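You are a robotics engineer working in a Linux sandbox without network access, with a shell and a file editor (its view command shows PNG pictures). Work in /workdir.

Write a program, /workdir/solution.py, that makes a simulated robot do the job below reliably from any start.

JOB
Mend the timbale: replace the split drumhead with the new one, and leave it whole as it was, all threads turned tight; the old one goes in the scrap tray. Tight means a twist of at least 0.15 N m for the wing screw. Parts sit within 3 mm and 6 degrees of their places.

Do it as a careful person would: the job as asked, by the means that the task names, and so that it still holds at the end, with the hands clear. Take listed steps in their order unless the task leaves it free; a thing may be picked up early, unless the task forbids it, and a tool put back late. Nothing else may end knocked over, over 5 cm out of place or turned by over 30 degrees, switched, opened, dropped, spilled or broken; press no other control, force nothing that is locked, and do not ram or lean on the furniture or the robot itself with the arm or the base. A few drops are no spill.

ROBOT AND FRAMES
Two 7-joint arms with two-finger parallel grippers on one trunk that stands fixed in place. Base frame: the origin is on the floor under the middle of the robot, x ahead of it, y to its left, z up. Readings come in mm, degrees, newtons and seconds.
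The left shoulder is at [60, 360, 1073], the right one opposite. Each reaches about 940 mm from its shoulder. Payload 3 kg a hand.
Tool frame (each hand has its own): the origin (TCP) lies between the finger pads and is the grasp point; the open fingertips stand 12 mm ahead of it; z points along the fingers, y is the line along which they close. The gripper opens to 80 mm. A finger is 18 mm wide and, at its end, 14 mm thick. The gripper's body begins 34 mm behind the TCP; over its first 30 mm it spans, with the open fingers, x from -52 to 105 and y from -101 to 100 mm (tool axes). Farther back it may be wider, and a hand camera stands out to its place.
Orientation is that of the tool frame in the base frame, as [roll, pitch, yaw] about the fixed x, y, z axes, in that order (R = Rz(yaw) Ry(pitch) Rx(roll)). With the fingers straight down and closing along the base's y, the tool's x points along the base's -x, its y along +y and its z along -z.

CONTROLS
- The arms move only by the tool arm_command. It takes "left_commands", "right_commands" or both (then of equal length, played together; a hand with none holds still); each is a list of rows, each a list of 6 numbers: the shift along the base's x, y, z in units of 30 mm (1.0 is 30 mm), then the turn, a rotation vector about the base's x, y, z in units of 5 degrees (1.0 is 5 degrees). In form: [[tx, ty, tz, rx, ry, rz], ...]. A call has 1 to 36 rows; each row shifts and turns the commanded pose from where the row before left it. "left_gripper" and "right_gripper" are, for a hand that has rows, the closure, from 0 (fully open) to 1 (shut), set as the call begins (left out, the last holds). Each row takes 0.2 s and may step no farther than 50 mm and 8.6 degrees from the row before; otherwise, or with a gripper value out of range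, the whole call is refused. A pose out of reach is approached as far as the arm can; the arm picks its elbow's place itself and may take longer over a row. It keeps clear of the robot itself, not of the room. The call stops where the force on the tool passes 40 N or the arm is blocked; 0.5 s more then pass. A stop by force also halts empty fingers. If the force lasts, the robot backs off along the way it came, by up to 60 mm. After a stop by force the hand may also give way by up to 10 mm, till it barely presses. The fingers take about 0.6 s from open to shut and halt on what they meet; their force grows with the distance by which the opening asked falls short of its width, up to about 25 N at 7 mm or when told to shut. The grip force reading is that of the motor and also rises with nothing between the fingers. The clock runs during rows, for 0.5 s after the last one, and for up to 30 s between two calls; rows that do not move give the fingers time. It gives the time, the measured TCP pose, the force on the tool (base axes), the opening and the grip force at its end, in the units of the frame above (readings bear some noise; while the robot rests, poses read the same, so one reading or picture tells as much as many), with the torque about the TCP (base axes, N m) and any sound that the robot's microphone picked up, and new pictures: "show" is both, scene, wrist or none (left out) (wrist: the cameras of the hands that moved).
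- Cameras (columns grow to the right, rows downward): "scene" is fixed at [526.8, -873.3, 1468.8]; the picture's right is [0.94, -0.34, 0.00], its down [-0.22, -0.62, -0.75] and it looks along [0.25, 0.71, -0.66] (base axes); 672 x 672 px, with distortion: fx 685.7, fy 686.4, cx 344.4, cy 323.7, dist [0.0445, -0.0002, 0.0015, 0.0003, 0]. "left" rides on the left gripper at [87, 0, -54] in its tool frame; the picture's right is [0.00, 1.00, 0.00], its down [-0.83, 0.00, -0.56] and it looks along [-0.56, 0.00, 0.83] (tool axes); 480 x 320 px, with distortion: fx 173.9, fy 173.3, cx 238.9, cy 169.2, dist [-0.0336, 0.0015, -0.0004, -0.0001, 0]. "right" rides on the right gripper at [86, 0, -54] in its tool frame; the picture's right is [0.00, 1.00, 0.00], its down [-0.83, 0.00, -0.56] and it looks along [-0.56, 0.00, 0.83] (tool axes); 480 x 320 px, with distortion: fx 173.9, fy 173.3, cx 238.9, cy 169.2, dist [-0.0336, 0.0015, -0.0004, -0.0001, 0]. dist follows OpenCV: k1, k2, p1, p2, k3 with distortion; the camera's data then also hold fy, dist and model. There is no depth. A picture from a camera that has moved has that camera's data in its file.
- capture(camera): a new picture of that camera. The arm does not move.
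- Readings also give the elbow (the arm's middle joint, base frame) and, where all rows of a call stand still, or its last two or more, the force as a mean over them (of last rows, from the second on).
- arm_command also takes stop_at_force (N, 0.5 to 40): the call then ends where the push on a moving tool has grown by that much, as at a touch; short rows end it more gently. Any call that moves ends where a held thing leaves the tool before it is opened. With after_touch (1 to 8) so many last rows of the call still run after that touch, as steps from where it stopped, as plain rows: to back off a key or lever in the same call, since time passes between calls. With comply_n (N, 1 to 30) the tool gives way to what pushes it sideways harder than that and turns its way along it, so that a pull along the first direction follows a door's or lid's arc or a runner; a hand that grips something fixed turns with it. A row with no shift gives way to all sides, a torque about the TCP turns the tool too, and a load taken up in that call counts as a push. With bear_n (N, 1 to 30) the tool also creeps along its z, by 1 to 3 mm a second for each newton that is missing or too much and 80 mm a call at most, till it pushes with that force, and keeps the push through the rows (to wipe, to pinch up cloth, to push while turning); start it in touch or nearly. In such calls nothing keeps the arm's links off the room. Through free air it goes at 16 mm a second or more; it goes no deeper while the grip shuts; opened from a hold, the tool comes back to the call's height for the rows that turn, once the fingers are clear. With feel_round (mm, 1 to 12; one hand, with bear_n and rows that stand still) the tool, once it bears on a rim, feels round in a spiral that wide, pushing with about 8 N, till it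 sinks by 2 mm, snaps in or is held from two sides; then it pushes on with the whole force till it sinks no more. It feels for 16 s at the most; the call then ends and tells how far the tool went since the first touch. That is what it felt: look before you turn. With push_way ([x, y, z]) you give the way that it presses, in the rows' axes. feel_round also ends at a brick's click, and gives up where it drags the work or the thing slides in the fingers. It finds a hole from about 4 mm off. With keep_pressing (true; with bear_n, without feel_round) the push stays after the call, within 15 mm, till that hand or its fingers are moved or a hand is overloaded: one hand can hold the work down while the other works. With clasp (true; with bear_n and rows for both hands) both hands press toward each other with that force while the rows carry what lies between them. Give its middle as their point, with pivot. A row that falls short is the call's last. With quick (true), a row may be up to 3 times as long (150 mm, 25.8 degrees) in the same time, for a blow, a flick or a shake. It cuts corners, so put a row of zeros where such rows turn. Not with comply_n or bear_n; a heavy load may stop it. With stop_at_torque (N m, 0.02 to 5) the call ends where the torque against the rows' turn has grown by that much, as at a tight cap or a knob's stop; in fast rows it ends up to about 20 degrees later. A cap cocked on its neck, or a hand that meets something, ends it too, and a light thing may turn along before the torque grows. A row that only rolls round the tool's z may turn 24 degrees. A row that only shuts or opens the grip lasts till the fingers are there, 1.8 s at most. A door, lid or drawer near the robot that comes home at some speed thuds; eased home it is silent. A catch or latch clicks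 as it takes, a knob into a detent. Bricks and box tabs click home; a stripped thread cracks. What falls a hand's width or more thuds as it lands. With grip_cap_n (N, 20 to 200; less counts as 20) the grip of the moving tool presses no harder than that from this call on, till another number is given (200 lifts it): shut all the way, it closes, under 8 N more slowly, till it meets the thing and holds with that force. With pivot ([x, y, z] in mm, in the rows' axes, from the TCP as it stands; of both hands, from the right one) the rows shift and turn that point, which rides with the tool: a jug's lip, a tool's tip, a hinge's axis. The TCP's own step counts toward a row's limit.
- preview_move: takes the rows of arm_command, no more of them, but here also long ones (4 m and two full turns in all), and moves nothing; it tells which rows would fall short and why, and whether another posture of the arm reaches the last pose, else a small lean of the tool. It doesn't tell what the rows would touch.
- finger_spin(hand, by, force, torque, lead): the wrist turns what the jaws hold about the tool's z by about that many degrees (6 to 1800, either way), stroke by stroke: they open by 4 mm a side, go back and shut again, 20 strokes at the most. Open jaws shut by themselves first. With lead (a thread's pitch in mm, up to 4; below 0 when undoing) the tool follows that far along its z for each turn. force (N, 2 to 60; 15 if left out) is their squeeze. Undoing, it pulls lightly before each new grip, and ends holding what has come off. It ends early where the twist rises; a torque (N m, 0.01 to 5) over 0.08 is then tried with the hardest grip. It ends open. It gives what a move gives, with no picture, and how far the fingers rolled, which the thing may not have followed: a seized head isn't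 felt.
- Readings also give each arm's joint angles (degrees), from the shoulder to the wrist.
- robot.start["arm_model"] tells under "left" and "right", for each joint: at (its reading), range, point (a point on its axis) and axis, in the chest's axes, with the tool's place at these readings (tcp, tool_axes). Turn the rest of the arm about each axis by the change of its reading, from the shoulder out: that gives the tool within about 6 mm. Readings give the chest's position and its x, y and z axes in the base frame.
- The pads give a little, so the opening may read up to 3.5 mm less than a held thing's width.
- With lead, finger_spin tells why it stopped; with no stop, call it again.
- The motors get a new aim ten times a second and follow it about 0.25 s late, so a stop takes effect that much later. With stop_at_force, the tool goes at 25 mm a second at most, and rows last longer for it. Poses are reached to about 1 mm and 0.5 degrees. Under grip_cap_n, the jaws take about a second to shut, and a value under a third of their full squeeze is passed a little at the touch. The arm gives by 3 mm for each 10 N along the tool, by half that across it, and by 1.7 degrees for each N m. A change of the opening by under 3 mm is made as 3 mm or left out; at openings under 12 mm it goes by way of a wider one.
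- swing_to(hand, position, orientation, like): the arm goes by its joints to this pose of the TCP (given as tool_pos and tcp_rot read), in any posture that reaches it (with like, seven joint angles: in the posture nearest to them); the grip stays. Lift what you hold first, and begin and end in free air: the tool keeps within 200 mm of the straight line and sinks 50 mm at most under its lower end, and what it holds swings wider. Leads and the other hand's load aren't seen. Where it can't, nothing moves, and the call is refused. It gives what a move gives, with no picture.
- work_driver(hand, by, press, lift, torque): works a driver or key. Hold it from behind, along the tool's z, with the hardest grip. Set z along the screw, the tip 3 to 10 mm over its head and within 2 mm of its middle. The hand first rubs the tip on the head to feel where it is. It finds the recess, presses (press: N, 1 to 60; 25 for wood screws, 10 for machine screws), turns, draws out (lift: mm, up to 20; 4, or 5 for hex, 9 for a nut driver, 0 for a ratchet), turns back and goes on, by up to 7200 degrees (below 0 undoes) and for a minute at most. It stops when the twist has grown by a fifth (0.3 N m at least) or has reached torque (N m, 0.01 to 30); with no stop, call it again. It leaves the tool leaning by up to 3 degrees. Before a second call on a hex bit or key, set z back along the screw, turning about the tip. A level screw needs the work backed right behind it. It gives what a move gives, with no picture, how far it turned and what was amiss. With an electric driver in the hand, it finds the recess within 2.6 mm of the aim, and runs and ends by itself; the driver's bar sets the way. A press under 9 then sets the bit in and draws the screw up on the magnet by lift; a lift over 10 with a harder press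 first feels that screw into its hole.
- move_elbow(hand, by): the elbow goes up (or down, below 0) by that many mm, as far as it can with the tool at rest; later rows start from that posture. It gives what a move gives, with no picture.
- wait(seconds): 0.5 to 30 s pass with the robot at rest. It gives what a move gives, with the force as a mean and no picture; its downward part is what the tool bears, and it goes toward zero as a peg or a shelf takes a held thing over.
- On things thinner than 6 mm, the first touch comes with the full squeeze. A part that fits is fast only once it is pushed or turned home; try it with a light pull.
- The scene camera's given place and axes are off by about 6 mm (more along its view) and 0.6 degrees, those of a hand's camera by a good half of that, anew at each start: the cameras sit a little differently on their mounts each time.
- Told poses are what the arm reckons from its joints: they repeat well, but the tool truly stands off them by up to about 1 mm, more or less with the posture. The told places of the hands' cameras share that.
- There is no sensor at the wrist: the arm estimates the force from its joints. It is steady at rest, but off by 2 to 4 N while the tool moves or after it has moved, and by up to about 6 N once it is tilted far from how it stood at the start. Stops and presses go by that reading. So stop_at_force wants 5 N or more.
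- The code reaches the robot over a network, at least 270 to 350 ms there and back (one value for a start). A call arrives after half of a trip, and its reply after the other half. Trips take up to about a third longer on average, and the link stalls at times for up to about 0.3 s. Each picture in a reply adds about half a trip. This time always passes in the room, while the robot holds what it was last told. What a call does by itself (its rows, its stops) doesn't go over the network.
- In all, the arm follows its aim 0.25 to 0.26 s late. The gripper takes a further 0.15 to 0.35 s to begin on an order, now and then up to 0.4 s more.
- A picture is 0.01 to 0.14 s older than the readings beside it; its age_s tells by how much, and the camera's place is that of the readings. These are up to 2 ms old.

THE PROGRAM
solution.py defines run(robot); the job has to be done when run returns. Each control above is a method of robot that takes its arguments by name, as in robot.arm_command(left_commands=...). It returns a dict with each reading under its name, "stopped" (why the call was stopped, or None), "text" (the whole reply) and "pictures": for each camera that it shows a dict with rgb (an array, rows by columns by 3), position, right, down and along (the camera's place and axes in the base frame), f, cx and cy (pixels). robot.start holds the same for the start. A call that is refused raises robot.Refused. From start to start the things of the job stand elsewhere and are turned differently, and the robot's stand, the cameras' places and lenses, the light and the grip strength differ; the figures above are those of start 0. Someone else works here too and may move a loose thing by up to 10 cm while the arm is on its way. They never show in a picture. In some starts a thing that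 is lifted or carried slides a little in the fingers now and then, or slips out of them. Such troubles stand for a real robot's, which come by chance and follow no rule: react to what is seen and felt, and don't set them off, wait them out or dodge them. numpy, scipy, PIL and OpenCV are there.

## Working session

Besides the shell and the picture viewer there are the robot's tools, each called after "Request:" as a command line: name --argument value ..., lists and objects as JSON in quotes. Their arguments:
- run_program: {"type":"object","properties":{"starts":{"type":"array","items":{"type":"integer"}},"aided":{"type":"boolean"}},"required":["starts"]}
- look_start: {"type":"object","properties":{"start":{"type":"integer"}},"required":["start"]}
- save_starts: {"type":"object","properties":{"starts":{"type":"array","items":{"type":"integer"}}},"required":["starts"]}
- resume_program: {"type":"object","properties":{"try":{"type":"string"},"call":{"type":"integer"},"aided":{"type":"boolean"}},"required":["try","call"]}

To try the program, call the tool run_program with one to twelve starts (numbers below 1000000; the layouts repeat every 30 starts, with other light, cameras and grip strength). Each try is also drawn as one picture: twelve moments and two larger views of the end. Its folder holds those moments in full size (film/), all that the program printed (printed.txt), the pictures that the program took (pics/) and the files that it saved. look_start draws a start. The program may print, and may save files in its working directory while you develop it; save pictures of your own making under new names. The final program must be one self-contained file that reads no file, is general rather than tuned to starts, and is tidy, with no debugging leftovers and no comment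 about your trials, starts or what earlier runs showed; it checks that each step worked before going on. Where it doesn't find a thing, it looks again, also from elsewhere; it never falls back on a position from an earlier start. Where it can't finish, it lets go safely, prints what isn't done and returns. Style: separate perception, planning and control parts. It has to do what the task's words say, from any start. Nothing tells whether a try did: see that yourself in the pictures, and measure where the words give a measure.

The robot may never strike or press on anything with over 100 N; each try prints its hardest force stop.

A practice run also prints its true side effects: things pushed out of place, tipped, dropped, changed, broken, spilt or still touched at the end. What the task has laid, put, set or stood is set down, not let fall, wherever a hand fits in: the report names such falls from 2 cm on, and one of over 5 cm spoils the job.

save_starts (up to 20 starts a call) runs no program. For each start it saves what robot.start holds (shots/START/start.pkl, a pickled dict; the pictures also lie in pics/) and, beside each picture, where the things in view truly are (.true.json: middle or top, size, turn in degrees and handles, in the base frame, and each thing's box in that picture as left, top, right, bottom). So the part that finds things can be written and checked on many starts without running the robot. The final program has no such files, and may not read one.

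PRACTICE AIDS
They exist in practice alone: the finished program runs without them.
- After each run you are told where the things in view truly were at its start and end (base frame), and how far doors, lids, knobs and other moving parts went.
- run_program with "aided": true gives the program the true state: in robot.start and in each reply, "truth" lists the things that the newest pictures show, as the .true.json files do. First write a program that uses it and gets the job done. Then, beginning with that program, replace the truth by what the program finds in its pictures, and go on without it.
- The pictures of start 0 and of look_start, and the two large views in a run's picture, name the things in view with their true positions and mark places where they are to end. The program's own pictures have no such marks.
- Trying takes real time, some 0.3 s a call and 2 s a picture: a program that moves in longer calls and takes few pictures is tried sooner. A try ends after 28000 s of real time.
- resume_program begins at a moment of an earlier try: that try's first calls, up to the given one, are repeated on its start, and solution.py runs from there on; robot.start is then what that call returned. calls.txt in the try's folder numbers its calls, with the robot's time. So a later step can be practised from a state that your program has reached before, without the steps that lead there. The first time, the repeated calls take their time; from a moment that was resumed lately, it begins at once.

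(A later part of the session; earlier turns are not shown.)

```bash
cd /workdir; cat src/40_control.py
```

```text
# ========================================================================================= control

class Trouble(Exception):
    """Something did not go as planned."""


class Hand:
    """One arm with its gripper and its camera."""

    def __init__(self, robot, name):
        self.robot, self.name, self.side = robot, name, 1 if name == "left" else -1
        self.camera, self.readings = HandCamera(), dict(robot.start)
        self.asked_opening, self.trail = WIDE_OPEN, []
        self._view(robot.start)

    @property
    def pose(self):
        axes = Rotation.from_euler("xyz", self._reading("tcp_rot"), degrees=True).as_matrix()
        return Pose(self._reading("tool_pos"), axes)

    @property
    def opening(self):
        return self._reading("opening")

    def look(self):
        return self._view(self._note(self.robot.capture(camera=self.name)))

    def survey(self, point, height, yaws):
        """Views of a point from this far above it, with the camera on different sides."""
        views = []
        for yaw in yaws:
            self.move(upright(self.side, point + height * UP, self.side * yaw), opening=WIDE_OPEN)
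            views.append(self.look())
        return views

    def jaws(self, opening, squeeze=200):
        self._play([self.pose] * 2, opening, grip_cap_n=squeeze)

    def move(self, goal, step=40.0, turn_step=8.0, opening=None):
        """Go straight to a pose, by at most `step` mm and `turn_step` degrees a row."""
        self.trail.clear()
        self._go(goal, step, turn_step, opening)

    def advance(self, goal, step=40.0, turn_step=8.0, opening=None, **options):
        """Like move, but remember the way for back_out."""
        self.trail.append((self.pose, self.asked_opening if opening is None else opening))
        self._go(goal, step, turn_step, opening, **options)

    def feel(self, goal, step, force):
        """Advance until something resists; returns how far short of the goal the tool is."""
        with contextlib.suppress(Trouble):
            self.advance(goal, step, stop_at_force=force)
        return np.linalg.norm(goal.p - self.pose.p)

    def follow(self, path):
        """Go through closely spaced poses, as far as nothing resists."""
        self.trail.clear()
        self._play([self.pose] + path, None, stop_at_force=14)

    def back_out(self):
        """Retrace the latest advances, which puts a held thing back where it was; let go and rise clear."""
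        trail, self.trail = self.trail, []
        for pose, opening in reversed(trail):
            if opening != self.asked_opening:
                self.jaws(opening)
            with contextlib.suppress(Trouble):
                self._go(pose, step=np.clip(np.linalg.norm(pose.p - self.pose.p) / 10, 4, 15), turn_step=4)
        if self.asked_opening < 20:
            self.jaws(36)
        with contextlib.suppress(Trouble):
            self.rise()

    def rise(self):
        pose = self.pose
        if pose.p[2] < TRAVEL_HEIGHT - 20:
            top = at_height(pose.p, TRAVEL_HEIGHT)
            self.move(Pose(top, pose.R) if pose.tilt > 45 else upright(self.side, top, pose.yaw + 180), step=30)

    def swing(self, goal):
        """Go to a pose high over the work by the joints, into a comfortable posture."""
        self.trail.clear()
        self.rise()
        angles = Rotation.from_matrix(goal.R).as_euler("xyz", degrees=True)
        self._note(self.robot.swing_to(hand=self.name, position=goal.p.tolist(), orientation=angles.tolist(),
                                       like=[float(angle) for angle in posture(self.side, goal)]))
        self._check_arrival(goal)

    def go_home(self):
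        home = upright(self.side, HOME * [1, self.side, 1], 0)
        if gap(self.pose.p, home.p) > 20:
            self.swing(home)

    def roll(self, goal, opening=None, pause=1, step=23.0, **options):
        """Set the jaws, steady the tool on the goal's axis for `pause` rows, then roll about it to the goal.

        Returns whether the roll was stopped early.
        """
        start = self.pose
        tipping, roll = self._turn_to(goal)
        count = max(1, math.ceil(abs(roll) / step))
        path = [start] + (straight_path(start, goal.p - start.p, tipping, 0.0, pause) if pause else [])
        path += straight_path(path[-1], np.zeros(3), np.zeros(3), roll, count)
        return self._play(path, opening, **options)

    def twist(self):
        """The clockwise twist that the hand exerts at rest, with an unknown offset."""
        self._note(self.robot.wait(seconds=0.5))
        return self._reading("torque")[2]

    def _go(self, goal, step, turn_step, opening=None, **options):
        start = self.pose
        tipping, roll = self._turn_to(goal)
        shift = goal.p - start.p
        count = math.ceil(max(1, np.linalg.norm(shift) / step, math.hypot(np.linalg.norm(tipping), roll) / turn_step))
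        self._play([start] + straight_path(start, shift, tipping, roll, count), opening, **options)
        self._check_arrival(goal)

    def _turn_to(self, goal):
        """The tipping and the roll that lead to the goal and keep the wrist within its range."""
        sweep = azimuth(self.side, goal.p) - azimuth(self.side, self.pose.p)
        return split_turn(self.pose, goal, self.side * (self._reading("joint angles")[6] - ROLL_MIDDLE) - sweep)

    def _check_arrival(self, goal):
        if self.readings.get("stopped"):
            raise Trouble(f"the {self.name} hand met something in its way")
        if np.linalg.norm(goal.p - self.pose.p) > 10:
            raise Trouble(f"the {self.name} hand cannot reach its goal")

    def _play(self, path, opening, **options):
        rows = rows_through(path)
        if opening is not None:
            self.asked_opening = opening
            options[f"{self.name}_gripper"] = 1 - opening / WIDE_OPEN
        for first in range(0, len(rows), 36):
            reply = self._note(self.robot.arm_command(**{f"{self.name}_commands": rows[first:first + 36]}, **options))
            if reply["stopped"]:
                return True
        return False

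    def _note(self, reply):
        self.readings.update(reply)
        return reply

    def _reading(self, key):
        return self.readings[f"{self.name}_{key}"]

    def _view(self, reply):
        return self.camera.view(reply["pictures"][self.name], self.pose, self.opening)


class WingTurner:
    """Turns one wing screw by half turns of the wrist; between them the jaws open and pass back round the wing.

    Quick half turns are made with the jaws as a loose slot, so that they do not push the drum about.
    """

    CLEAR, SLOT = 42.0, 9.0

    def __init__(self, hand, screw, hoop, direction):
        """Put the open jaws round the wing of an upright screw that is to be turned in this direction."""
        self.hand, self.wing, self.hoop, self.direction = hand, screw.out(WING_MIDDLE * UP), hoop, direction
        self.middle = middle_yaw(hand.side, self.wing)
        self.yaw, self.end = wrap(screw.yaw, 180, self.middle - 60 * direction), self.middle + 90 * direction
        hand.move(self._grasp() + 36 * UP, opening=self.CLEAR)
        hand.advance(self._grasp(), step=6, stop_at_force=15)

    def run_in(self):
        """Turn the screw in a little: one that has just been set down on its thread cannot be turned back."""
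        if self.yaw < self.middle - 60:
            self._go_back(DRIVE)
        self._grip(squeeze=20)
        self._roll(self.yaw - 90, step=6, stop_at_torque=0.3)

    def undo(self):
        """Break the screw loose slowly in a firm grip, and spin it out of its thread."""
        self._grip()
        self._roll(self.yaw + 60, step=6)
        self.spin(HALF_TURNS_OUT)

    def spin(self, half_turns):
        """Turn to the end of the wrist's stroke, and on by so many half turns."""
        if abs(self.end - self.yaw) > 10:
            self._roll(self.end, opening=self.SLOT, pause=4)
        for _ in range(half_turns):
            self._go_back(self.direction)
            self._roll(self.end, opening=self.SLOT, pause=4)

    def tighten(self, limit):
        """Turn slowly in a light grip until the screw is tight or the limit is passed; returns the angle."""
        turned, slack = 0.0, self._grip(squeeze=20)
        while turned < limit:
            if abs(self.end - self.yaw) < 10:
                self._go_back(DRIVE)
                slack = self._grip(squeeze=20)
            before = self.yaw
            stopped = self._roll(max(self.end, self.yaw - 30), pause=0, step=6, stop_at_torque=0.3)
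            turned += max(before - self.yaw, 2)
            if stopped or self.hand.opening > slack + 1:
                twist = self.hand.twist()
                self.hand.jaws(self.CLEAR)
                if twist - self.hand.twist() > TIGHT_TWIST:
                    return turned
                slack = min(slack + 0.4, self._grip(squeeze=20))
        return turned

    def leave(self):
        self.hand.jaws(self.CLEAR)
        self.hand.move(self.hand.pose + 40 * UP, step=14)

    def _grasp(self):
        return wing_grasp(self.hand.side, self.wing, self.hoop, self.yaw)

    def _grip(self, squeeze=200):
        self.hand.jaws(0, squeeze)
        if not 4 < self.hand.opening < 12:
            raise Trouble("the fingers do not hold a wing screw")
        return self.hand.opening

    def _go_back(self, direction):
        self._roll(self.yaw - 180 * direction, opening=self.CLEAR, pause=4)

    def _roll(self, yaw, **options):
        self.yaw = yaw
        stopped = self.hand.roll(self._grasp(), **options)
        if stopped:
            self.yaw += split_turn(self.hand.pose, self._grasp(), 0)[1]
            if "stop_at_torque" not in options:
                raise Trouble("a wing screw does not turn")
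        return stopped


def stand_screw_up(hand, screw, hoop, mouth):
    path = righting(hand.side, screw, hoop, mouth)
    hand.move(path[0] + 45 * UP, opening=56)
    hand.advance(path[0], step=6, stop_at_force=15)
    hand.jaws(0)
    if not 4 < hand.opening < 32:
        raise Trouble("the fingers do not hold a leaning screw")
    hand.follow(path)
    hand.jaws(40)
    hand.rise()


def check_held(hand, what):
    """After a slip there is nothing to put back, so the way back is forgotten."""
    if hand.opening < 1:
        hand.trail.clear()
        raise Trouble(f"{what} slipped out of the fingers")


def carry(hand, goal, what, step=20.0, turn_step=4.0):
    """Advance with a pinched thing, and make sure that it is still there."""
    try:
        hand.advance(goal, step, turn_step)
    finally:
        check_held(hand, what)


def lift_hoop(hand, hoop):
    """Pinch the hoop's wall and lift it by stages; returns whether it came up level, held by no screw."""
    pinch = hoop @ hoop_grasp(hand.side)
    hand.move(pinch + 60 * UP, opening=24)
    hand.advance(pinch + 20 * UP, step=14)
    hand.advance(pinch, step=5, stop_at_force=15)
    hand.jaws(0)
    held = hand.opening
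    if not 1 < held < 5:
        raise Trouble("the fingers do not hold the hoop")
    for lift in (24, 36, 50):
        short = hand.feel(pinch + lift * UP, step=4, force=14)
        check_held(hand, "the hoop")
        if short > 4 or hand.opening > held + PRISED_OPEN:
            return False
    return True


def lower_hoop(hand, goal):
    """Feel the hoop down; if it catches on an edge, try a little to each side. Returns how high it stays."""
    for aside in [np.zeros(3)] + [3.3 * heading(hand.side * course) for course in (90, 30, 150, -30, -150, -90)]:
        carry(hand, goal + aside + 22 * UP, "the hoop", step=14)
        hand.feel(goal + aside, step=2, force=20)
        if hand.pose.p[2] < goal.p[2] + 2.8:
            break
    return hand.pose.p[2] - goal.p[2]


def set_hoop_down(hand, place, leeway):
    """Carry the pinched hoop, with its screws hanging in it, to a place; let go only if it gets down there."""
    goal, held = place @ hoop_grasp(hand.side, droop=1.3), hand.opening
    height = max(hand.pose.p[2] + 35, goal.p[2] + 85)
    carry(hand, Pose(at_height(hand.pose.p, height), hand.pose.R), "the hoop", step=14)
    carry(hand, Pose(at_height(goal.p, height), goal.R), "the hoop")
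    if lower_hoop(hand, goal) > leeway or hand.opening > held + PRISED_OPEN:
        raise Trouble("the hoop does not go down level")
    hand.jaws(24)
    hand.move(hand.pose + 60 * UP, step=12)


def pinch_head(hand, head, course, board):
    """Raise a head's edge on the lower finger and pinch it by its ring; if the pinch reaches the film, go less deep."""
    for less in (0, 1, 2):
        hand.advance(scoop(hand.side, head, course, board)[0], step=5, stop_at_force=15)
        seen = locate_head([hand.look()], head, reach=15)
        if seen is None or gap(seen.p, head.p) > 8:
            raise Trouble("a drumhead is no longer where it was")
        _, under, raised = scoop(hand.side, seen - less * heading(course), course, board)
        hand.advance(under, step=4, stop_at_force=15)
        hand.advance(raised, step=5.2, turn_step=4)
        hand.jaws(0)
        if hand.opening < 7.4:
            return
        hand.jaws(WIDE_OPEN)
        hand.move(under, step=5.2, turn_step=4)
        hand.move(under - 22 * heading(course), step=5)
        head = seen + 5 * heading(course)


def pick_head(hand, head, course, board):
    """Come up to a head along a course, pinch it, lift it and lean it back."""
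    if near_edge(head, course)[2] < board + 22:
        raise Trouble("a drumhead lies too low for a finger to get under it")
    before = scoop(hand.side, head, course, board)[0] - 20 * heading(course)
    hand.swing(Pose(at_height(before.p, TRAVEL_HEIGHT), before.R))
    hand.advance(before + 40 * UP, step=25, opening=WIDE_OPEN)
    pinch_head(hand, head, course, board)
    if not 4.5 < hand.opening < 7.4:
        hand.trail.clear()
        raise Trouble("the fingers do not hold a drumhead by its ring")
    lifted = Pose(at_height(hand.pose.p, board + 175), sideways(hand.side, course, CARRY_TILT))
    carry(hand, lifted, "a drumhead", step=13)
    carry(hand, lifted + 30 * UP, "a drumhead", step=15)


def bring_head(hand, goal):
    """Carry the pinched head over to a pose, and tip it forward only on the last of its way down."""
    over = Pose(goal.p + 55 * UP, sideways(hand.side, bearing(goal.R[:, 2]), CARRY_TILT))
    carry(hand, Pose(at_height(over.p, hand.pose.p[2]), over.R), "a drumhead")
    carry(hand, over, "a drumhead", step=14)
    carry(hand, goal, "a drumhead", step=8, turn_step=5)


def push_head(hand, head, goal):
    before, after = pushing(hand.side, head, goal)
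    hand.swing(upright(hand.side, at_height(before.p, TRAVEL_HEIGHT), before.yaw + 180))
    hand.advance(before + 35 * UP, step=25, opening=24)
    hand.advance(before, step=5, stop_at_force=10)
    hand.feel(after, step=3, force=6)
    hand.move(before, step=10)
    hand.rise()


def lay_head_in_tray(hand, tray):
    (_, standing), *stages = laying_down(hand.side, tray)
    bring_head(hand, standing)
    for opening, pose in stages:
        hand.jaws(opening)
        hand.move(pose, step=5, turn_step=2)
    hand.move(pose - 22 * pose.R[:, 2], step=6)


def seat_head(hand, shell, course):
    hooked, drawn = hooking(hand.side, shell, course)
    bring_head(hand, hooked)
    hand.advance(drawn, step=2)
    hand.jaws(WIDE_OPEN)
    hand.move(drawn - 16 * heading(course) - 2 * UP, step=5)
    hand.move(drawn - 30 * heading(course) + 60 * UP, step=12)
```

```bash
cd /workdir; cat src/00_head.py src/05_parts.py src/30_planning.py
```

```text
"""Replace a timbale's split drumhead with a two-armed robot.

Lengths are in mm, angles in degrees, and poses in the robot's base frame unless stated otherwise.
The file has five parts: geometry, perception, planning, control, and the job itself.
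"""
import contextlib
import itertools
import math

import cv2
import numpy as np
from scipy import ndimage, signal
from scipy.spatial.transform import Rotation


# The parts. A head's or hoop's frame lies in the middle of its foot, the shell's in the middle of its rim,
# a screw's halfway along it with x along the wing, and the tray's and rack's in the middle of their tops.
HEAD_RADIUS, RING_HEIGHT = 84.0, 7.0
FILM_RADIUS, FILM_HEIGHT = 77.3, 10.7
HOOP_PROFILE = [(87.2, 0.0), (87.6, 6.0), (84.2, 20.0)]     # radius, height
HOOP_WALL, HOOP_BORE, HOOP_HEIGHT = 81.0, 80.5, 21.0
HOOP_FLAT = 9.0                                             # a flat of the wall lies this far round from mid-side
EAR_RADIUS, EAR_WIDTH, EAR_HEIGHT = 8.2, 14.8, 7.5
SHELL_RADIUS, SHELL_HEIGHT = 76.2, 90.0
LUG_RADIUS, LUG_MOUTH, LUG_DEPTH = 6.6, 3.7, 36.0
HEAD_DEPTH, HOOP_DEPTH = 9.0, 7.0                           # how far their feet sit under the shell's rim
SCREW_PLACES = 70.0 * np.array([(1, 1, 0), (-1, 1, 0), (-1, -1, 0), (1, -1, 0)])
WING_TOP, WING_MIDDLE = 37.5, 31.0
THREAD_DEPTH, THREAD_ANGLE = 5.0, 2300.0
WING_CORNERS = np.array([(end * x, face * y, z) for end in (-1, 1) for face in (-1, 1) for x, y, z in (
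    (13.5, 1.75, 0.0), (13.5, 2.95, -1.2), (14.7, 1.75, -1.2), (14.7, 1.75, -10.5), (13.5, 2.95, -10.5),
    (4.5, 2.35, -16.5))]) + [0, 0, WING_TOP]
TRAY_WIDTH, TRAY_HEIGHT, TRAY_DEPTH = 200.0, 22.0, 18.0
RACK_HEIGHT, RACK_HOLES = 30.0, np.array([-75.0, -25.0, 25.0, 75.0])

# The gripper, in the tool's frame, with y counted from a pad's face.
FINGERTIP, WIDE_OPEN = 12.0, 80.0
FINGER_SECTION = [(-1, 13), (16, 13), (-1, -12), (50, -34), (20, -40)]
PAD_OUTLINE = np.array([(7.3, 2, 11.6), (7.3, 10, 11.6), (7.3, 10, -3), (-11.7, 10, -3), (-11.7, 2, -3)])


# The arms; places are given for the left one.
SHOULDER = np.array([60.0, 360.0, 1073.0])
ARM_REACH, WRIST_ABOVE, WRIST_BEHIND = 711.0, 207.0, 88.0   # shoulder to wrist; from an upright tool to the wrist
ROLL_MIDDLE, ROLL_RANGE = -45.0, 152.0                      # the last joint goes this far to either side
SIDEWAYS_POSTURE = [-13, 58, 20, 85, 68, 60, -40]
HOME = np.array([450.0, 420.0, 1050.0])
LOOKOUTS = np.array([(560, 270, 1080), (620, 280, 945), (700, 430, 990), (680, 190, 1010)], float)
ROUND_VIEW, CLOSE_VIEWS = (0, -88, -175), ((60, -40, -135), (20, -90, -175), (60, 0, -60, -120))
BENCH_LEVEL, TRAVEL_HEIGHT = 820.0, 1020.0

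# The work.
CROSSWISE, UNDO, DRIVE = (0, 2, 1, 3), 1, -1
HALF_TURNS_OUT, HALF_TURNS_IN = 14, 8                       # quick turns: more than a thread takes, and well less
ROUND_ANGLE = 450.0                                         # how far a screw is tightened before the next one
GRIP_OVER_HOOP = 38.6                                       # round a wing, the fingertips just clear the hoop
HELD_DEPTH = 3.5                                            # a pinched head's edge behind the fingertips
CARRY_TILT = -8.0                                           # its weight then draws it into the pinch
PRISED_OPEN = 0.45                                          # a hoop that tips in the pinch opens it by more
FARTHEST_MOVE = 108.0                                       # how far a thing is looked for round its last place
TIGHT_TWIST = 0.22                                          # N m, with a margin over the 0.15 asked for


# ======================================================================================== planning
# `side` is 1 for the left arm and -1 for the right one; a course is the level direction the fingers point in.

FINGERS_DOWN = np.diag([-1.0, 1.0, -1.0])


def shoulder(side):
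    return SHOULDER * [1, side, 1]


def azimuth(side, point):
    return bearing(point - shoulder(side))


def overreach(side, pose):
    """By how much the arm is too short for a tool pose; 0 within its reach."""
    x, y, z = pose.into(shoulder(side))
    return max(0.0, math.hypot(math.hypot(x, y) - WRIST_BEHIND, z + WRIST_ABOVE) - ARM_REACH)


def upright(side, point, yaw):
    """Tool pose with the fingers down, leaning outward no more than the arm needs to reach the point."""
    hinge = np.cross(heading(azimuth(side, point)), UP)
    poses = (Pose(point, turn(lean * hinge) @ turn(yaw * UP) @ FINGERS_DOWN) for lean in np.arange(0, 36, 0.5))
    return min(poses, key=lambda pose: overreach(side, pose))


def sideways(side, course, tilt):
    """Tool axes with one finger over the other, tilted down along a course, the camera toward the robot."""
    along = turn(tilt * heading(course + 90)) @ heading(course)
    across = -side * heading(course + 90)
    return np.c_[across, np.cross(along, across), along]


def posture(side, pose):
    """Joint angles near which the arm takes this pose comfortably."""
    if pose.tilt > 45:
        return SIDEWAYS_POSTURE
    return [-side * azimuth(side, pose.p), 25, 0, 105, 0, 50, wrist_roll(side, pose.p, pose.yaw + 180)]


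def wrist_roll(side, point, yaw):
    """The last joint's angle of an upright hand at this yaw."""
    return wrap(side * (yaw - azimuth(side, point)), 360, ROLL_MIDDLE)


def middle_yaw(side, point):
    """The yaw at which an upright hand over the point has its wrist in the middle of its range."""
    return azimuth(side, point) + side * ROLL_MIDDLE


def split_turn(start, goal, roll_near):
    """The turn between two tool poses, as a tipping of the tool's z and a roll about it near roll_near."""
    axis = np.cross(start.R[:, 2], goal.R[:, 2])
    tipping = unit(axis) * math.degrees(math.atan2(np.linalg.norm(axis), start.R[:, 2] @ goal.R[:, 2]))
    return tipping, wrap(bearing((turn(tipping) @ start.R).T @ goal.R[:, 0]), 360, roll_near)


def straight_path(start, shift, tipping, roll, count):
    """The poses that make this move from a pose in equal steps."""
    return [Pose(start.p + share * shift, turn(share * tipping) @ start.R @ turn(share * roll * UP))
            for share in np.arange(1, count + 1) / count]


def rows_through(poses):
    """The rows of arm_command that lead from each pose to the next."""
    return [np.r_[(after.p - before.p) / 30, turn_vector(after.R @ before.R.T) / 5].tolist()
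            for before, after in zip(poses, poses[1:])]


def wing_grasp(side, wing, hoop, yaw):
    """Tool pose round a wing that stands at this point."""
    pose = upright(side, at_height(wing, hoop.p[2] + GRIP_OVER_HOOP), yaw)
    return pose + 0.4 * pose.tilt * UP


def shell_under(hoop, board):
    return Pose.level(at_height(hoop.p, board + SHELL_HEIGHT), hoop.yaw)


def lug_mouth(shell, ear, misses):
    """Where to stand a screw: on the lug under its ear, and after some misses a little beside it, by turns."""
    mouth = min(shell.out(SCREW_PLACES - LUG_DEPTH * UP), key=lambda point: gap(point, ear))
    return mouth + (1.3 * heading(137 * misses) if misses > 2 else 0)


def leaning(x, y, z, course, tilt, lift):
    """The frame of a screw that leans toward a course about the point x, y, z, and is drawn out by `lift`."""
    return Pose([x, y, z], turn(course * UP) @ turn([0, tilt, 0])) @ Pose(lift * UP)


def beside_lug(screw, mouth, leeway):
    """The leaning pose of a screw that has missed its lug's mouth; None if it stands in it."""
    if screw.tilt > 1:
        return screw
    wing = screw.out(WING_MIDDLE * UP)
    return leaning(*wing, bearing(wing - mouth), 8, -WING_MIDDLE) if gap(wing, mouth) >= leeway else None


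def righting_stages(screw, course, tipped, swung, mouth):
    """A leaning screw's way onto its lug, as arguments for `leaning`; the nearer to upright, the higher it is drawn."""
    rest = screw.tilt - max(tipped, 0)
    ways = [(course, screw.tilt), (course, rest), (course + swung, rest), (course + swung, min(rest, 20))]
    return np.array([(*screw.p, course, screw.tilt, 0)]
                    + [(*screw.p, way, tilt, np.interp(tilt, [20, 40], [12, 2])) for way, tilt in ways]
                    + [(*mouth + WING_TOP * UP, course + swung, 0, lift) for lift in (12, 0)])


def righting(side, screw, hoop, mouth):
    """Tool poses that pinch a leaning screw by its wing, draw it up, and stand it on its lug's mouth.

    The hand begins tipped toward the screw's lean and tips back with the screw. Where the arm could not follow,
    it first swings the screw round in its ear, though not against the hoop's wall.
    """
    roll = wrist_roll(side, screw.p, bearing(screw.R[:, 2]) + 180) - ROLL_MIDDLE
    usable = np.clip(roll, -ROLL_RANGE, ROLL_RANGE)
    course, inward = bearing(screw.R[:, 2]) + side * (usable - roll), bearing(hoop.p - screw.p)
    room = min(55, abs(wrap(course - inward)))
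    swings = [swung for swung in [0, *side * (span(ROLL_RANGE, 8) - usable)]
              if np.abs(wrap(np.linspace(course, course + swung) - inward)).min() >= room]
    fallen = leaning(*screw.p, course, screw.tilt, 0)
    plans = []
    for tipped, swung in itertools.product((min(12, screw.tilt), 6, 0, -4, -8), swings):
        place = at_height(fallen.out((WING_MIDDLE - 3) * UP), hoop.p[2] + GRIP_OVER_HOOP + abs(tipped) / 8)
        grip = fallen.inverse() @ leaning(*place, course, tipped, 0) @ Pose([0, 0, 0], np.diag([1, -1, -1]))
        stages = righting_stages(screw, course, tipped, swung, mouth)
        short = max(overreach(side, leaning(*stage) @ grip) for stage in stages)
        plans.append((10 * short + abs(swung) - 4 * tipped, stages, grip))
    _, stages, grip = min(plans, key=lambda plan: plan[0])
    return [leaning(*stage) @ grip for first, last in zip(stages, stages[1:])
            for stage in np.linspace(first, last, 1 + math.ceil(np.max(np.abs(last - first) / [2, 2, 2, 6, 3, 2])))]


def overhangs_head(screw, hoop):
    """Whether a screw leans so far that its foot would come down on the head."""
    return gap(screw.out(-WING_TOP * UP), hoop.p) < HEAD_RADIUS + 6


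def hoop_grasp(side, droop=0.0):
    """Tool pose, in the hoop's frame, that pinches a flat of its wall; a carried hoop droops from the pinch."""
    out = heading(side * (90 - HOOP_FLAT))
    axes = turn(droop * np.cross(UP, out)) @ turn(-side * HOOP_FLAT * UP) @ FINGERS_DOWN
    return Pose(HOOP_WALL * out + (HOOP_HEIGHT + 2.5) * UP, axes)


def parking_place(rack):
    """Where the hoop rests on the rack, with its screws hanging down on both sides."""
    return rack @ Pose([6.0, 0.0, 0.0])


def on_pad(side, edge, course, tilt, depth, opening=WIDE_OPEN):
    """Tool pose in which a head's lower edge lies on the lower pad, `depth` behind the fingertip."""
    axes = sideways(side, course, tilt)
    return Pose(edge + axes @ [0, -side * opening / 2, depth - FINGERTIP], axes)


def near_edge(head, course):
    """The point of a head's lower edge that a hand on this course meets first."""
    return head.out(-HEAD_RADIUS * unit(heading(course) @ head.R * [1, 1, 0]))


def scoop(side, head, course, board):
    """Tool poses that bring the lower finger before a head's edge, under it, and raise it.

    The hand tilts steeply where it would otherwise touch the board, and flattens as the edge comes up.
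    """
    edge = near_edge(head, course)
    tilt = np.interp(edge[2] - board, [30, 60], [33, 15])
    depth, lift = (np.interp(tilt, [15, 33], ends) for ends in ([4.5, 8], [10, 16]))
    under = on_pad(side, edge - 2.5 * UP, course, tilt, depth)
    return under - 22 * heading(course), under, on_pad(side, edge + lift * UP, course, min(tilt, 18), depth)


def course_between_rails(side, head, rails, board):
    """The course to a head on which the hand keeps nearest to the middle of the two rails that it lies on."""
    offset = rails.into(head.p)[0] / (HEAD_RADIUS + 30)
    best = np.clip(math.degrees(math.acos(np.clip(offset, -1, 1))), 75, 105)
    courses = rails.yaw - side * np.arange(best, 60, -1)
    farther = head + 3 * heading(azimuth(side, head.p))
    return min(courses, key=lambda course: max(overreach(side, pose) for pose in scoop(side, farther, course, board)))


def laying_down(side, tray):
    """Openings and tool poses that stand a head's far edge in the tray and let its near edge down on the pad."""
    course = tray.yaw - side * 45
    way = heading(course)
    stages = []
    for opening, slope, tilt, push in ((RING_HEIGHT, 30, 30, 0), (25, 26, 30, 2), (50, 22, 30, 4),
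                                       (WIDE_OPEN, 17, 30, 6), (WIDE_OPEN, 8, 36, 7)):
        far_edge = tray.p - TRAY_DEPTH * UP + (HEAD_RADIUS - 7 + push) * way
        edge = far_edge + 2 * HEAD_RADIUS * (math.sin(math.radians(slope)) * UP - math.cos(math.radians(slope)) * way)
        stages.append((opening, on_pad(side, edge, course, tilt, HELD_DEPTH, opening)))
    return stages


def hooking(side, shell, course):
    """Tool poses that hook a tilted head's far side over the shell's rim and draw it back against it."""
    tilt, way = 14, heading(course)
    along, normal = (turn(tilt * heading(course + 90)) @ np.c_[way, UP]).T
    film = shell.p + 9 * way + (72 * math.tan(math.radians(tilt)) - 4) * UP
    hooked = on_pad(side, film - HEAD_RADIUS * along - HEAD_DEPTH * normal, course, tilt, HELD_DEPTH, RING_HEIGHT)
    return hooked, hooked - 7.5 * way


def pushing(side, head, goal):
    """Tool poses before and after a push that centres a head over a point, with the fingertips at its height."""
    way = heading(bearing(goal - head.p))
    end = goal - (HEAD_RADIUS + 7) * way + FINGERTIP * UP
    yaw = wrap(bearing(way), 180, middle_yaw(side, end))
    return upright(side, end - (gap(head.p, goal) + 12) * way, yaw), upright(side, end, yaw)


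def lies_askew(head, shell):
    """Whether a head lies on the shell's rim, off its middle."""
    return 3.5 < gap(head.p, shell.p) < SHELL_RADIUS and head.p[2] > shell.p[2] - 20


def sits_on(part, shell, depth):
    """Whether a head or the hoop sits level, in the middle of the shell, with its foot `depth` under the rim."""
    return part.tilt < 1.7 and gap(part.p, shell.p) < 3.5 and abs(shell.p[2] - part.p[2] - depth) < 2.7


def lies_in(head, tray):
    offset = tray.into(head.p)
    return head.tilt < 4 and offset[2] < 6 - TRAY_DEPTH and np.abs(offset[:2]).max() < TRAY_WIDTH / 2 - HEAD_RADIUS + 8
```

```bash
cd /workdir; cat dev/lg.sh dev/tw.py dev/build.sh; W=200 dev/lg.sh 059_start148 375 400; for s in 130 131 132 133 134 135 136 137 138 139 140 141; do echo -n "$s: "; python3 dev/tw.py 050_start$s | tr '\n' ' ' | cut -c1-300; echo; done
```

```text
#!/bin/bash
# usage: lg.sh run from to [pattern]
awk -v a=$2 -v b=$3 '$1>=a && $1<=b' /workdir/runs/$1/log.txt | grep -E "${4:-SEE|RES|TROUBLE|REFUSED| ! |PRINT}" | grep -v ' pic ' | sed -E 's/ cpu [0-9.]+//; s/ +/ /g; s/\[ /[/g; s/\. /.0 /g; s/([0-9]\.[0-9]{2})[0-9]+/\1/g; s/[a-z_]+>([a-z_]+>[a-z_]+>[a-z_]+ )/\1/; s/[a-z_]+>([a-z_]+>[a-z_]+>[a-z_]+ )/\1/; s/[a-z_]+>([a-z_]+>[a-z_]+>[a-z_]+ )/\1/; s/, /,/g' | cut -c1-${W:-170}
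import re,sys
for run in sys.argv[1:]:
    L=open(f'/workdir/runs/{run}/log.txt').read().split('\n'); out=[]; tw=[]; res=[]
    for l in L:
        m=re.match(r'\s*(\d+)\s+[\d.]+ ([.!]) (\S+) ([lr]) (\[.*?\]) (\[.*?\]) o (\S+) F (\[.*?\]) Tz (\S+)',l)
        if m and 'tighten>' in m[3]:
            p=eval(m[5]); yaw=eval(m[6])[2]
            if m[3].endswith('twist') and float(m[7])<20: last=(round(yaw),float(m[7]))
        if 'RES twist' in l:
            tw.append(float(l.split()[-1]))
            if len(tw)==2: out.append(f'{last[0]}:{tw[0]:.2f}-{tw[1]:.2f}={tw[0]-tw[1]:.2f}(o{last[1]})'); tw=[]
        if 'RES tighten' in l:
            res.append(f'  ({p[0]:.0f},{p[1]:.0f}) turned {float(l.split()[-1]):.0f} '+' '.join(out)); out=[]
    print(run); print('\n'.join(r for r in res if ':' in r))
#!/bin/bash
cd /workdir; cat src/*.py "$@" > solution.py; python3 -m pyflakes solution.py 2>/dev/null; python3 -c "import ast;ast.parse(open('solution.py').read())"; awk 'length>120{print FILENAME": "FNR" too long"}' src/*.py; wc -l solution.py
 379 1021.3 SEE locate_shell [709.7 -31.7 839.7] yaw -0.4 tilt 0.0 
 385 1037.2 SEE locate_hoop [650.5 251.1 777.3] yaw -0.0 tilt 1.3 
 389 1051.0 TROUBLE the fingers do not hold the hoop refit_hoop>move_hoop>lift_hoop>_trouble
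 399 1068.8 SEE locate_hoop [650.2 248.7 777.6] yaw -0.5 tilt 0.7 
130: 050_start130   (775,-108) turned 472 -44:0.07-0.05=0.02(o5.6)   (782,31) turned 232 115:0.13-0.16=-0.03(o5.6) 88:0.00-0.01=-0.01(o5.6) 87:0.04-0.11=-0.07(o5.6) 85:-0.09-0.01=-0.10(o5.6) 83:-0.04-0.00=-0.04(o5.6) 82:0.14-0.10=0.04(o5.6) 81:0.17-0.09=0.08(o5.6) 80:0.17-0.00=0.17(o5.6) 78:0.20-0.02=0.1

131: 050_start131   (783,-11) turned 220 -98:0.10-0.00=0.10(o5.5) -106:-0.06--0.06=0.00(o5.5) -110:0.01-0.10=-0.09(o5.5) -116:0.01-0.05=-0.04(o5.5) -118:0.08-0.14=-0.06(o5.5) -120:0.13-0.22=-0.09(o5.5) -123:0.06-0.12=-0.06(o5.5) -125:0.07-0.18=-0.11(o5.5) -128:0.21-0.26=-0.05(o5.5) -129:0.09-0.14=-0.05(o

132: 050_start132   (781,-100) turned 458 -59:-0.21--0.23=0.02(o5.4)   (782,41) turned 222 115:0.11-0.16=-0.05(o5.4) 103:0.08-0.13=-0.05(o5.4) 101:-0.02-0.05=-0.07(o5.4) 96:0.10-0.13=-0.03(o5.4) 94:-0.05-0.02=-0.07(o5.4) 91:-0.03--0.01=-0.02(o5.4) 89:0.06-0.09=-0.03(o5.4) 88:0.20-0.12=0.08(o5.4) 87:0.21-

133: 050_start133   (640,-102) turned 479 -48:-0.15--0.13=-0.02(o5.5) -89:-0.04--0.03=-0.01(o5.5)   (782,36) turned 210 85:0.39--0.03=0.42(o7.6)   (640,-103) turned 264 -34:-0.14--0.03=-0.11(o5.3) -48:0.17--0.10=0.27(o5.3)   (642,37) turned 329 150:-0.02--0.06=0.04(o5.3) 148:0.00-0.06=-0.06(o5.5) 147:0.0

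134: 050_start134   (637,-100) turned 480 -135:0.03-0.03=0.00(o6.5)   (776,-101) turned 451 169:-0.02--0.03=0.01(o6.5)   (778,40) turned 241 90:0.12--0.03=0.15(o5.7) 85:-0.11--0.08=-0.03(o5.7) 84:-0.10--0.03=-0.07(o5.7) 82:-0.13--0.10=-0.03(o5.7) 79:0.03-0.01=0.02(o5.7) 78:-0.12--0.17=0.05(o5.7) 75:0.20-

135: 050_start135   (778,44) turned 459 71:0.00-0.00=0.00(o5.7)   (641,-100) turned 457 -153:0.13-0.16=-0.03(o5.7)   (637,41) turned 480 -174:0.21-0.21=0.00(o5.7)   (777,46) turned 189 152:0.06-0.09=-0.03(o5.7) 123:0.18-0.09=0.09(o5.7) 112:-0.05--0.17=0.12(o5.7) 108:0.03--0.02=0.05(o5.7) 106:0.21-0.05=0.

136: 050_start136   (780,-10) turned 207 -134:0.39-0.03=0.36(o6.0)   (638,-146) turned 258 166:0.33-0.00=0.33(o5.8)   (637,-5) turned 335 -60:0.22-0.16=0.06(o5.5) -62:0.11-0.11=0.00(o5.5) -64:0.03-0.07=-0.04(o5.5) -65:0.07-0.16=-0.09(o5.5) -67:0.14-0.11=0.03(o5.5) -69:0.00-0.05=-0.05(o5.5) -71:0.03-0.02=

137: 050_start137   (787,88) turned 180 84:0.49-0.12=0.37(o6.4)   (646,-53) turned 259 177:0.44-0.01=0.43(o6.7)   (648,90) turned 342 -172:0.13-0.15=-0.02(o5.6) -180:0.20-0.24=-0.04(o5.6) 177:0.13-0.19=-0.06(o5.6) 175:0.18-0.22=-0.04(o5.6) 169:0.12-0.18=-0.06(o5.6) 167:0.07-0.15=-0.08(o5.6) 164:-0.09-0.0

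138: 050_start138   (779,48) turned 234 110:0.00-0.04=-0.04(o5.5) 105:-0.20--0.15=-0.05(o5.5) 103:-0.13--0.01=-0.12(o5.5) 101:-0.18--0.07=-0.11(o5.5) 99:-0.08--0.03=-0.05(o5.5) 98:-0.10--0.07=-0.03(o5.5) 96:-0.02-0.00=-0.02(o5.5) 93:-0.12--0.12=0.00(o5.6) 92:0.09-0.09=0.00(o5.6) 90:0.19-0.11=0.08(o5.6) 8

139: 050_start139   (786,36) turned 172 153:0.04-0.09=-0.05(o5.4) 150:0.08-0.13=-0.05(o5.6) 148:0.03-0.08=-0.05(o5.4) 146:0.09-0.12=-0.03(o5.4) 144:-0.03--0.01=-0.02(o5.4) 142:-0.01--0.03=0.02(o5.4) 141:0.05-0.01=0.04(o5.4) 140:0.01--0.03=0.04(o5.4) 139:0.01--0.08=0.09(o5.4) 137:0.14-0.07=0.07(o5.6) 136:

140: 050_start140   (635,-202) turned 450 157:-0.03--0.02=-0.01(o5.5)   (774,-64) turned 203 -76:0.06-0.00=0.06(o5.5) -92:0.03-0.04=-0.01(o5.5) -96:-0.14--0.09=-0.05(o5.5) -98:-0.24--0.16=-0.08(o5.5) -99:-0.13--0.08=-0.05(o5.5) -101:-0.07--0.01=-0.06(o5.5) -103:-0.09--0.14=0.05(o5.5) -104:-0.09--0.06=-0.

141: 050_start141   (643,-103) turned 452 -130:0.24-0.24=0.00(o6.6) -75:0.26-0.26=0.00(o6.6)   (783,39) turned 193 92:0.05--0.01=0.06(o5.6) 91:-0.15--0.07=-0.08(o5.6) 89:-0.03-0.01=-0.04(o5.6) 88:-0.14--0.01=-0.13(o5.6) 86:-0.01-0.04=-0.05(o5.6) 86:0.13-0.02=0.11(o5.6) 84:0.16-0.07=0.09(o5.6) 83:0.24-0.0
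```

```bash
cd /workdir; for r in runs/050_* runs/059_*; do n=$(basename $r); echo -n "$n: "; python3 dev/tw.py $n | tail -4 | awk '{print $3, $NF}' | sed -E 's/ .*=/:/; s/\(o.*//' | tr '\n' ' '; echo; done; W=220 dev/lg.sh 059_start148 386 392 .
```

```text
050_start130: 10:0.41 15:0.42 11:0.48 2:0.29 
050_start131: 8:0.32 7:0.45 4:0.26 18:0.26 
050_start132: 4:0.44 2:0.31 2:0.36 3:0.66 
050_start133: 14:0.47 3:0.46 4:0.37 4:0.30 
050_start134: 6:0.39 3:0.23 2:0.35 4:0.40 
050_start135: 3:0.27 2:0.28 2:0.23 9:0.24 
050_start136: 7:0.33 4:0.35 2:0.28 6:0.24 
050_start137: 2:0.32 6:0.37 3:0.38 3:0.33 
050_start138: 5:0.32 2:0.31 4:0.36 5:0.30 
050_start139: 2:0.26 4:0.37 10:0.33 2:0.32 
050_start140: 7:0.43 2:0.33 9:0.27 2:0.25 
050_start141: 4:0.44 9:0.40 5:0.36 15:0.25 
059_start142: 2:0.26 2:0.27 2:0.26 6:0.36 
059_start143: 2:0.27 12:0.31 2:0.36 4:0.23 
059_start144: 2:0.26 2:0.32 2:0.26 4:0.25 
059_start145: 3:0.44 4:0.47 35:0.34 2:0.23 
059_start146: 8:0.53 7:0.29 13:0.39 2:0.35 
059_start147: 2:0.29 4:0.33 2:0.29 7:0.31 
059_start148: 2:0.38 2:0.32 16:0.41 2:0.29 
059_start149:  059_start149   
059_start150: 3:0.35 2:0.29 4:0.32 3:0.35 
059_start151: 3:0.32 20:0.33 9:0.27 2:0.22 
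059_start152: 2:0.39 2:0.36 17:0.31 8:0.40 
059_start153: 2:0.30 2:0.34 7:0.30 5:0.28 
 386 1046.2 .0 move_hoop>lift_hoop>move l [662.7,330.7,859.4] [-178.9,0.5,171.6] o 23.9 F [0.1,0.1,-0.4] Tz 0.01 q [-7 27 10 116 -5 37 -2] DR [1.1 4.2 -1.9]
 387 1047.7 .0 move_hoop>lift_hoop>advance l [663.4,331.7,819.3] [-178.9,0.5,170.8] o 23.9 F [0.1,0.3,0.5] Tz 0.01 q [-6 32 9 115 -6 33 -3] DR [0.8 4.0 -2.0 ]
 388 1049.5 .0 move_hoop>lift_hoop>advance l [662.8,332.0,798.4] [-178.9,0.5,170.8] o 23.9 F [0.6,-0.6,0.9] Tz 0.08 q [-6 34 8 115 -7 31 -2] DR [1.0 3.5 -1.2]
 389 1051.0 .0 move_hoop>lift_hoop>jaws l [662.8,331.7,798.7] [-179.2,0.5,170.8] o 7.2 F [0.2,-1.3,0.4] Tz 0.09 q [-6 34 8 115 -7 31 -2] DR [1.0 3.8 -1.5]
 389 1051.0 TROUBLE the fingers do not hold the hoop refit_hoop>move_hoop>lift_hoop>_trouble
 390 1052.5 .0 back_out>jaws l [662.8,331.8,798.7] [-178.7,0.6,170.9] o 24.3 F [0.7,-0.5,0.3] Tz 0.08 q [-6 34 9 115 -7 31 -3] DR [1.0 3.7 -1.5]
 391 1054.6 .0 back_out l [663.2,332.0,819.0] [-179.2,0.6,170.9] o 24.3 F [1.0,0.2,-0.4] Tz -0.09 q [-6 32 9 115 -7 33 -2] DR [1.2 3.4 -1.2]
 392 1057.5 .0 back_out l [662.8,330.9,858.7] [-178.7,0.7,171.4] o 24.3 F [-0.9,1.3,-0.6] Tz -0.28 q [-7 27 10 116 -5 37 -3] DR [1.1 3.2 -0.5]
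```

```bash
cd /workdir; dev/build.sh; timeout 550 python3 dev/mock.py 2>&1 | tail -5; cp -r src /tmp/src_060; dev/build.sh dev/wrap.py
```

```text
1513 solution.py
The timbale is mended.
599 1352.6000000001084
1578 solution.py
```

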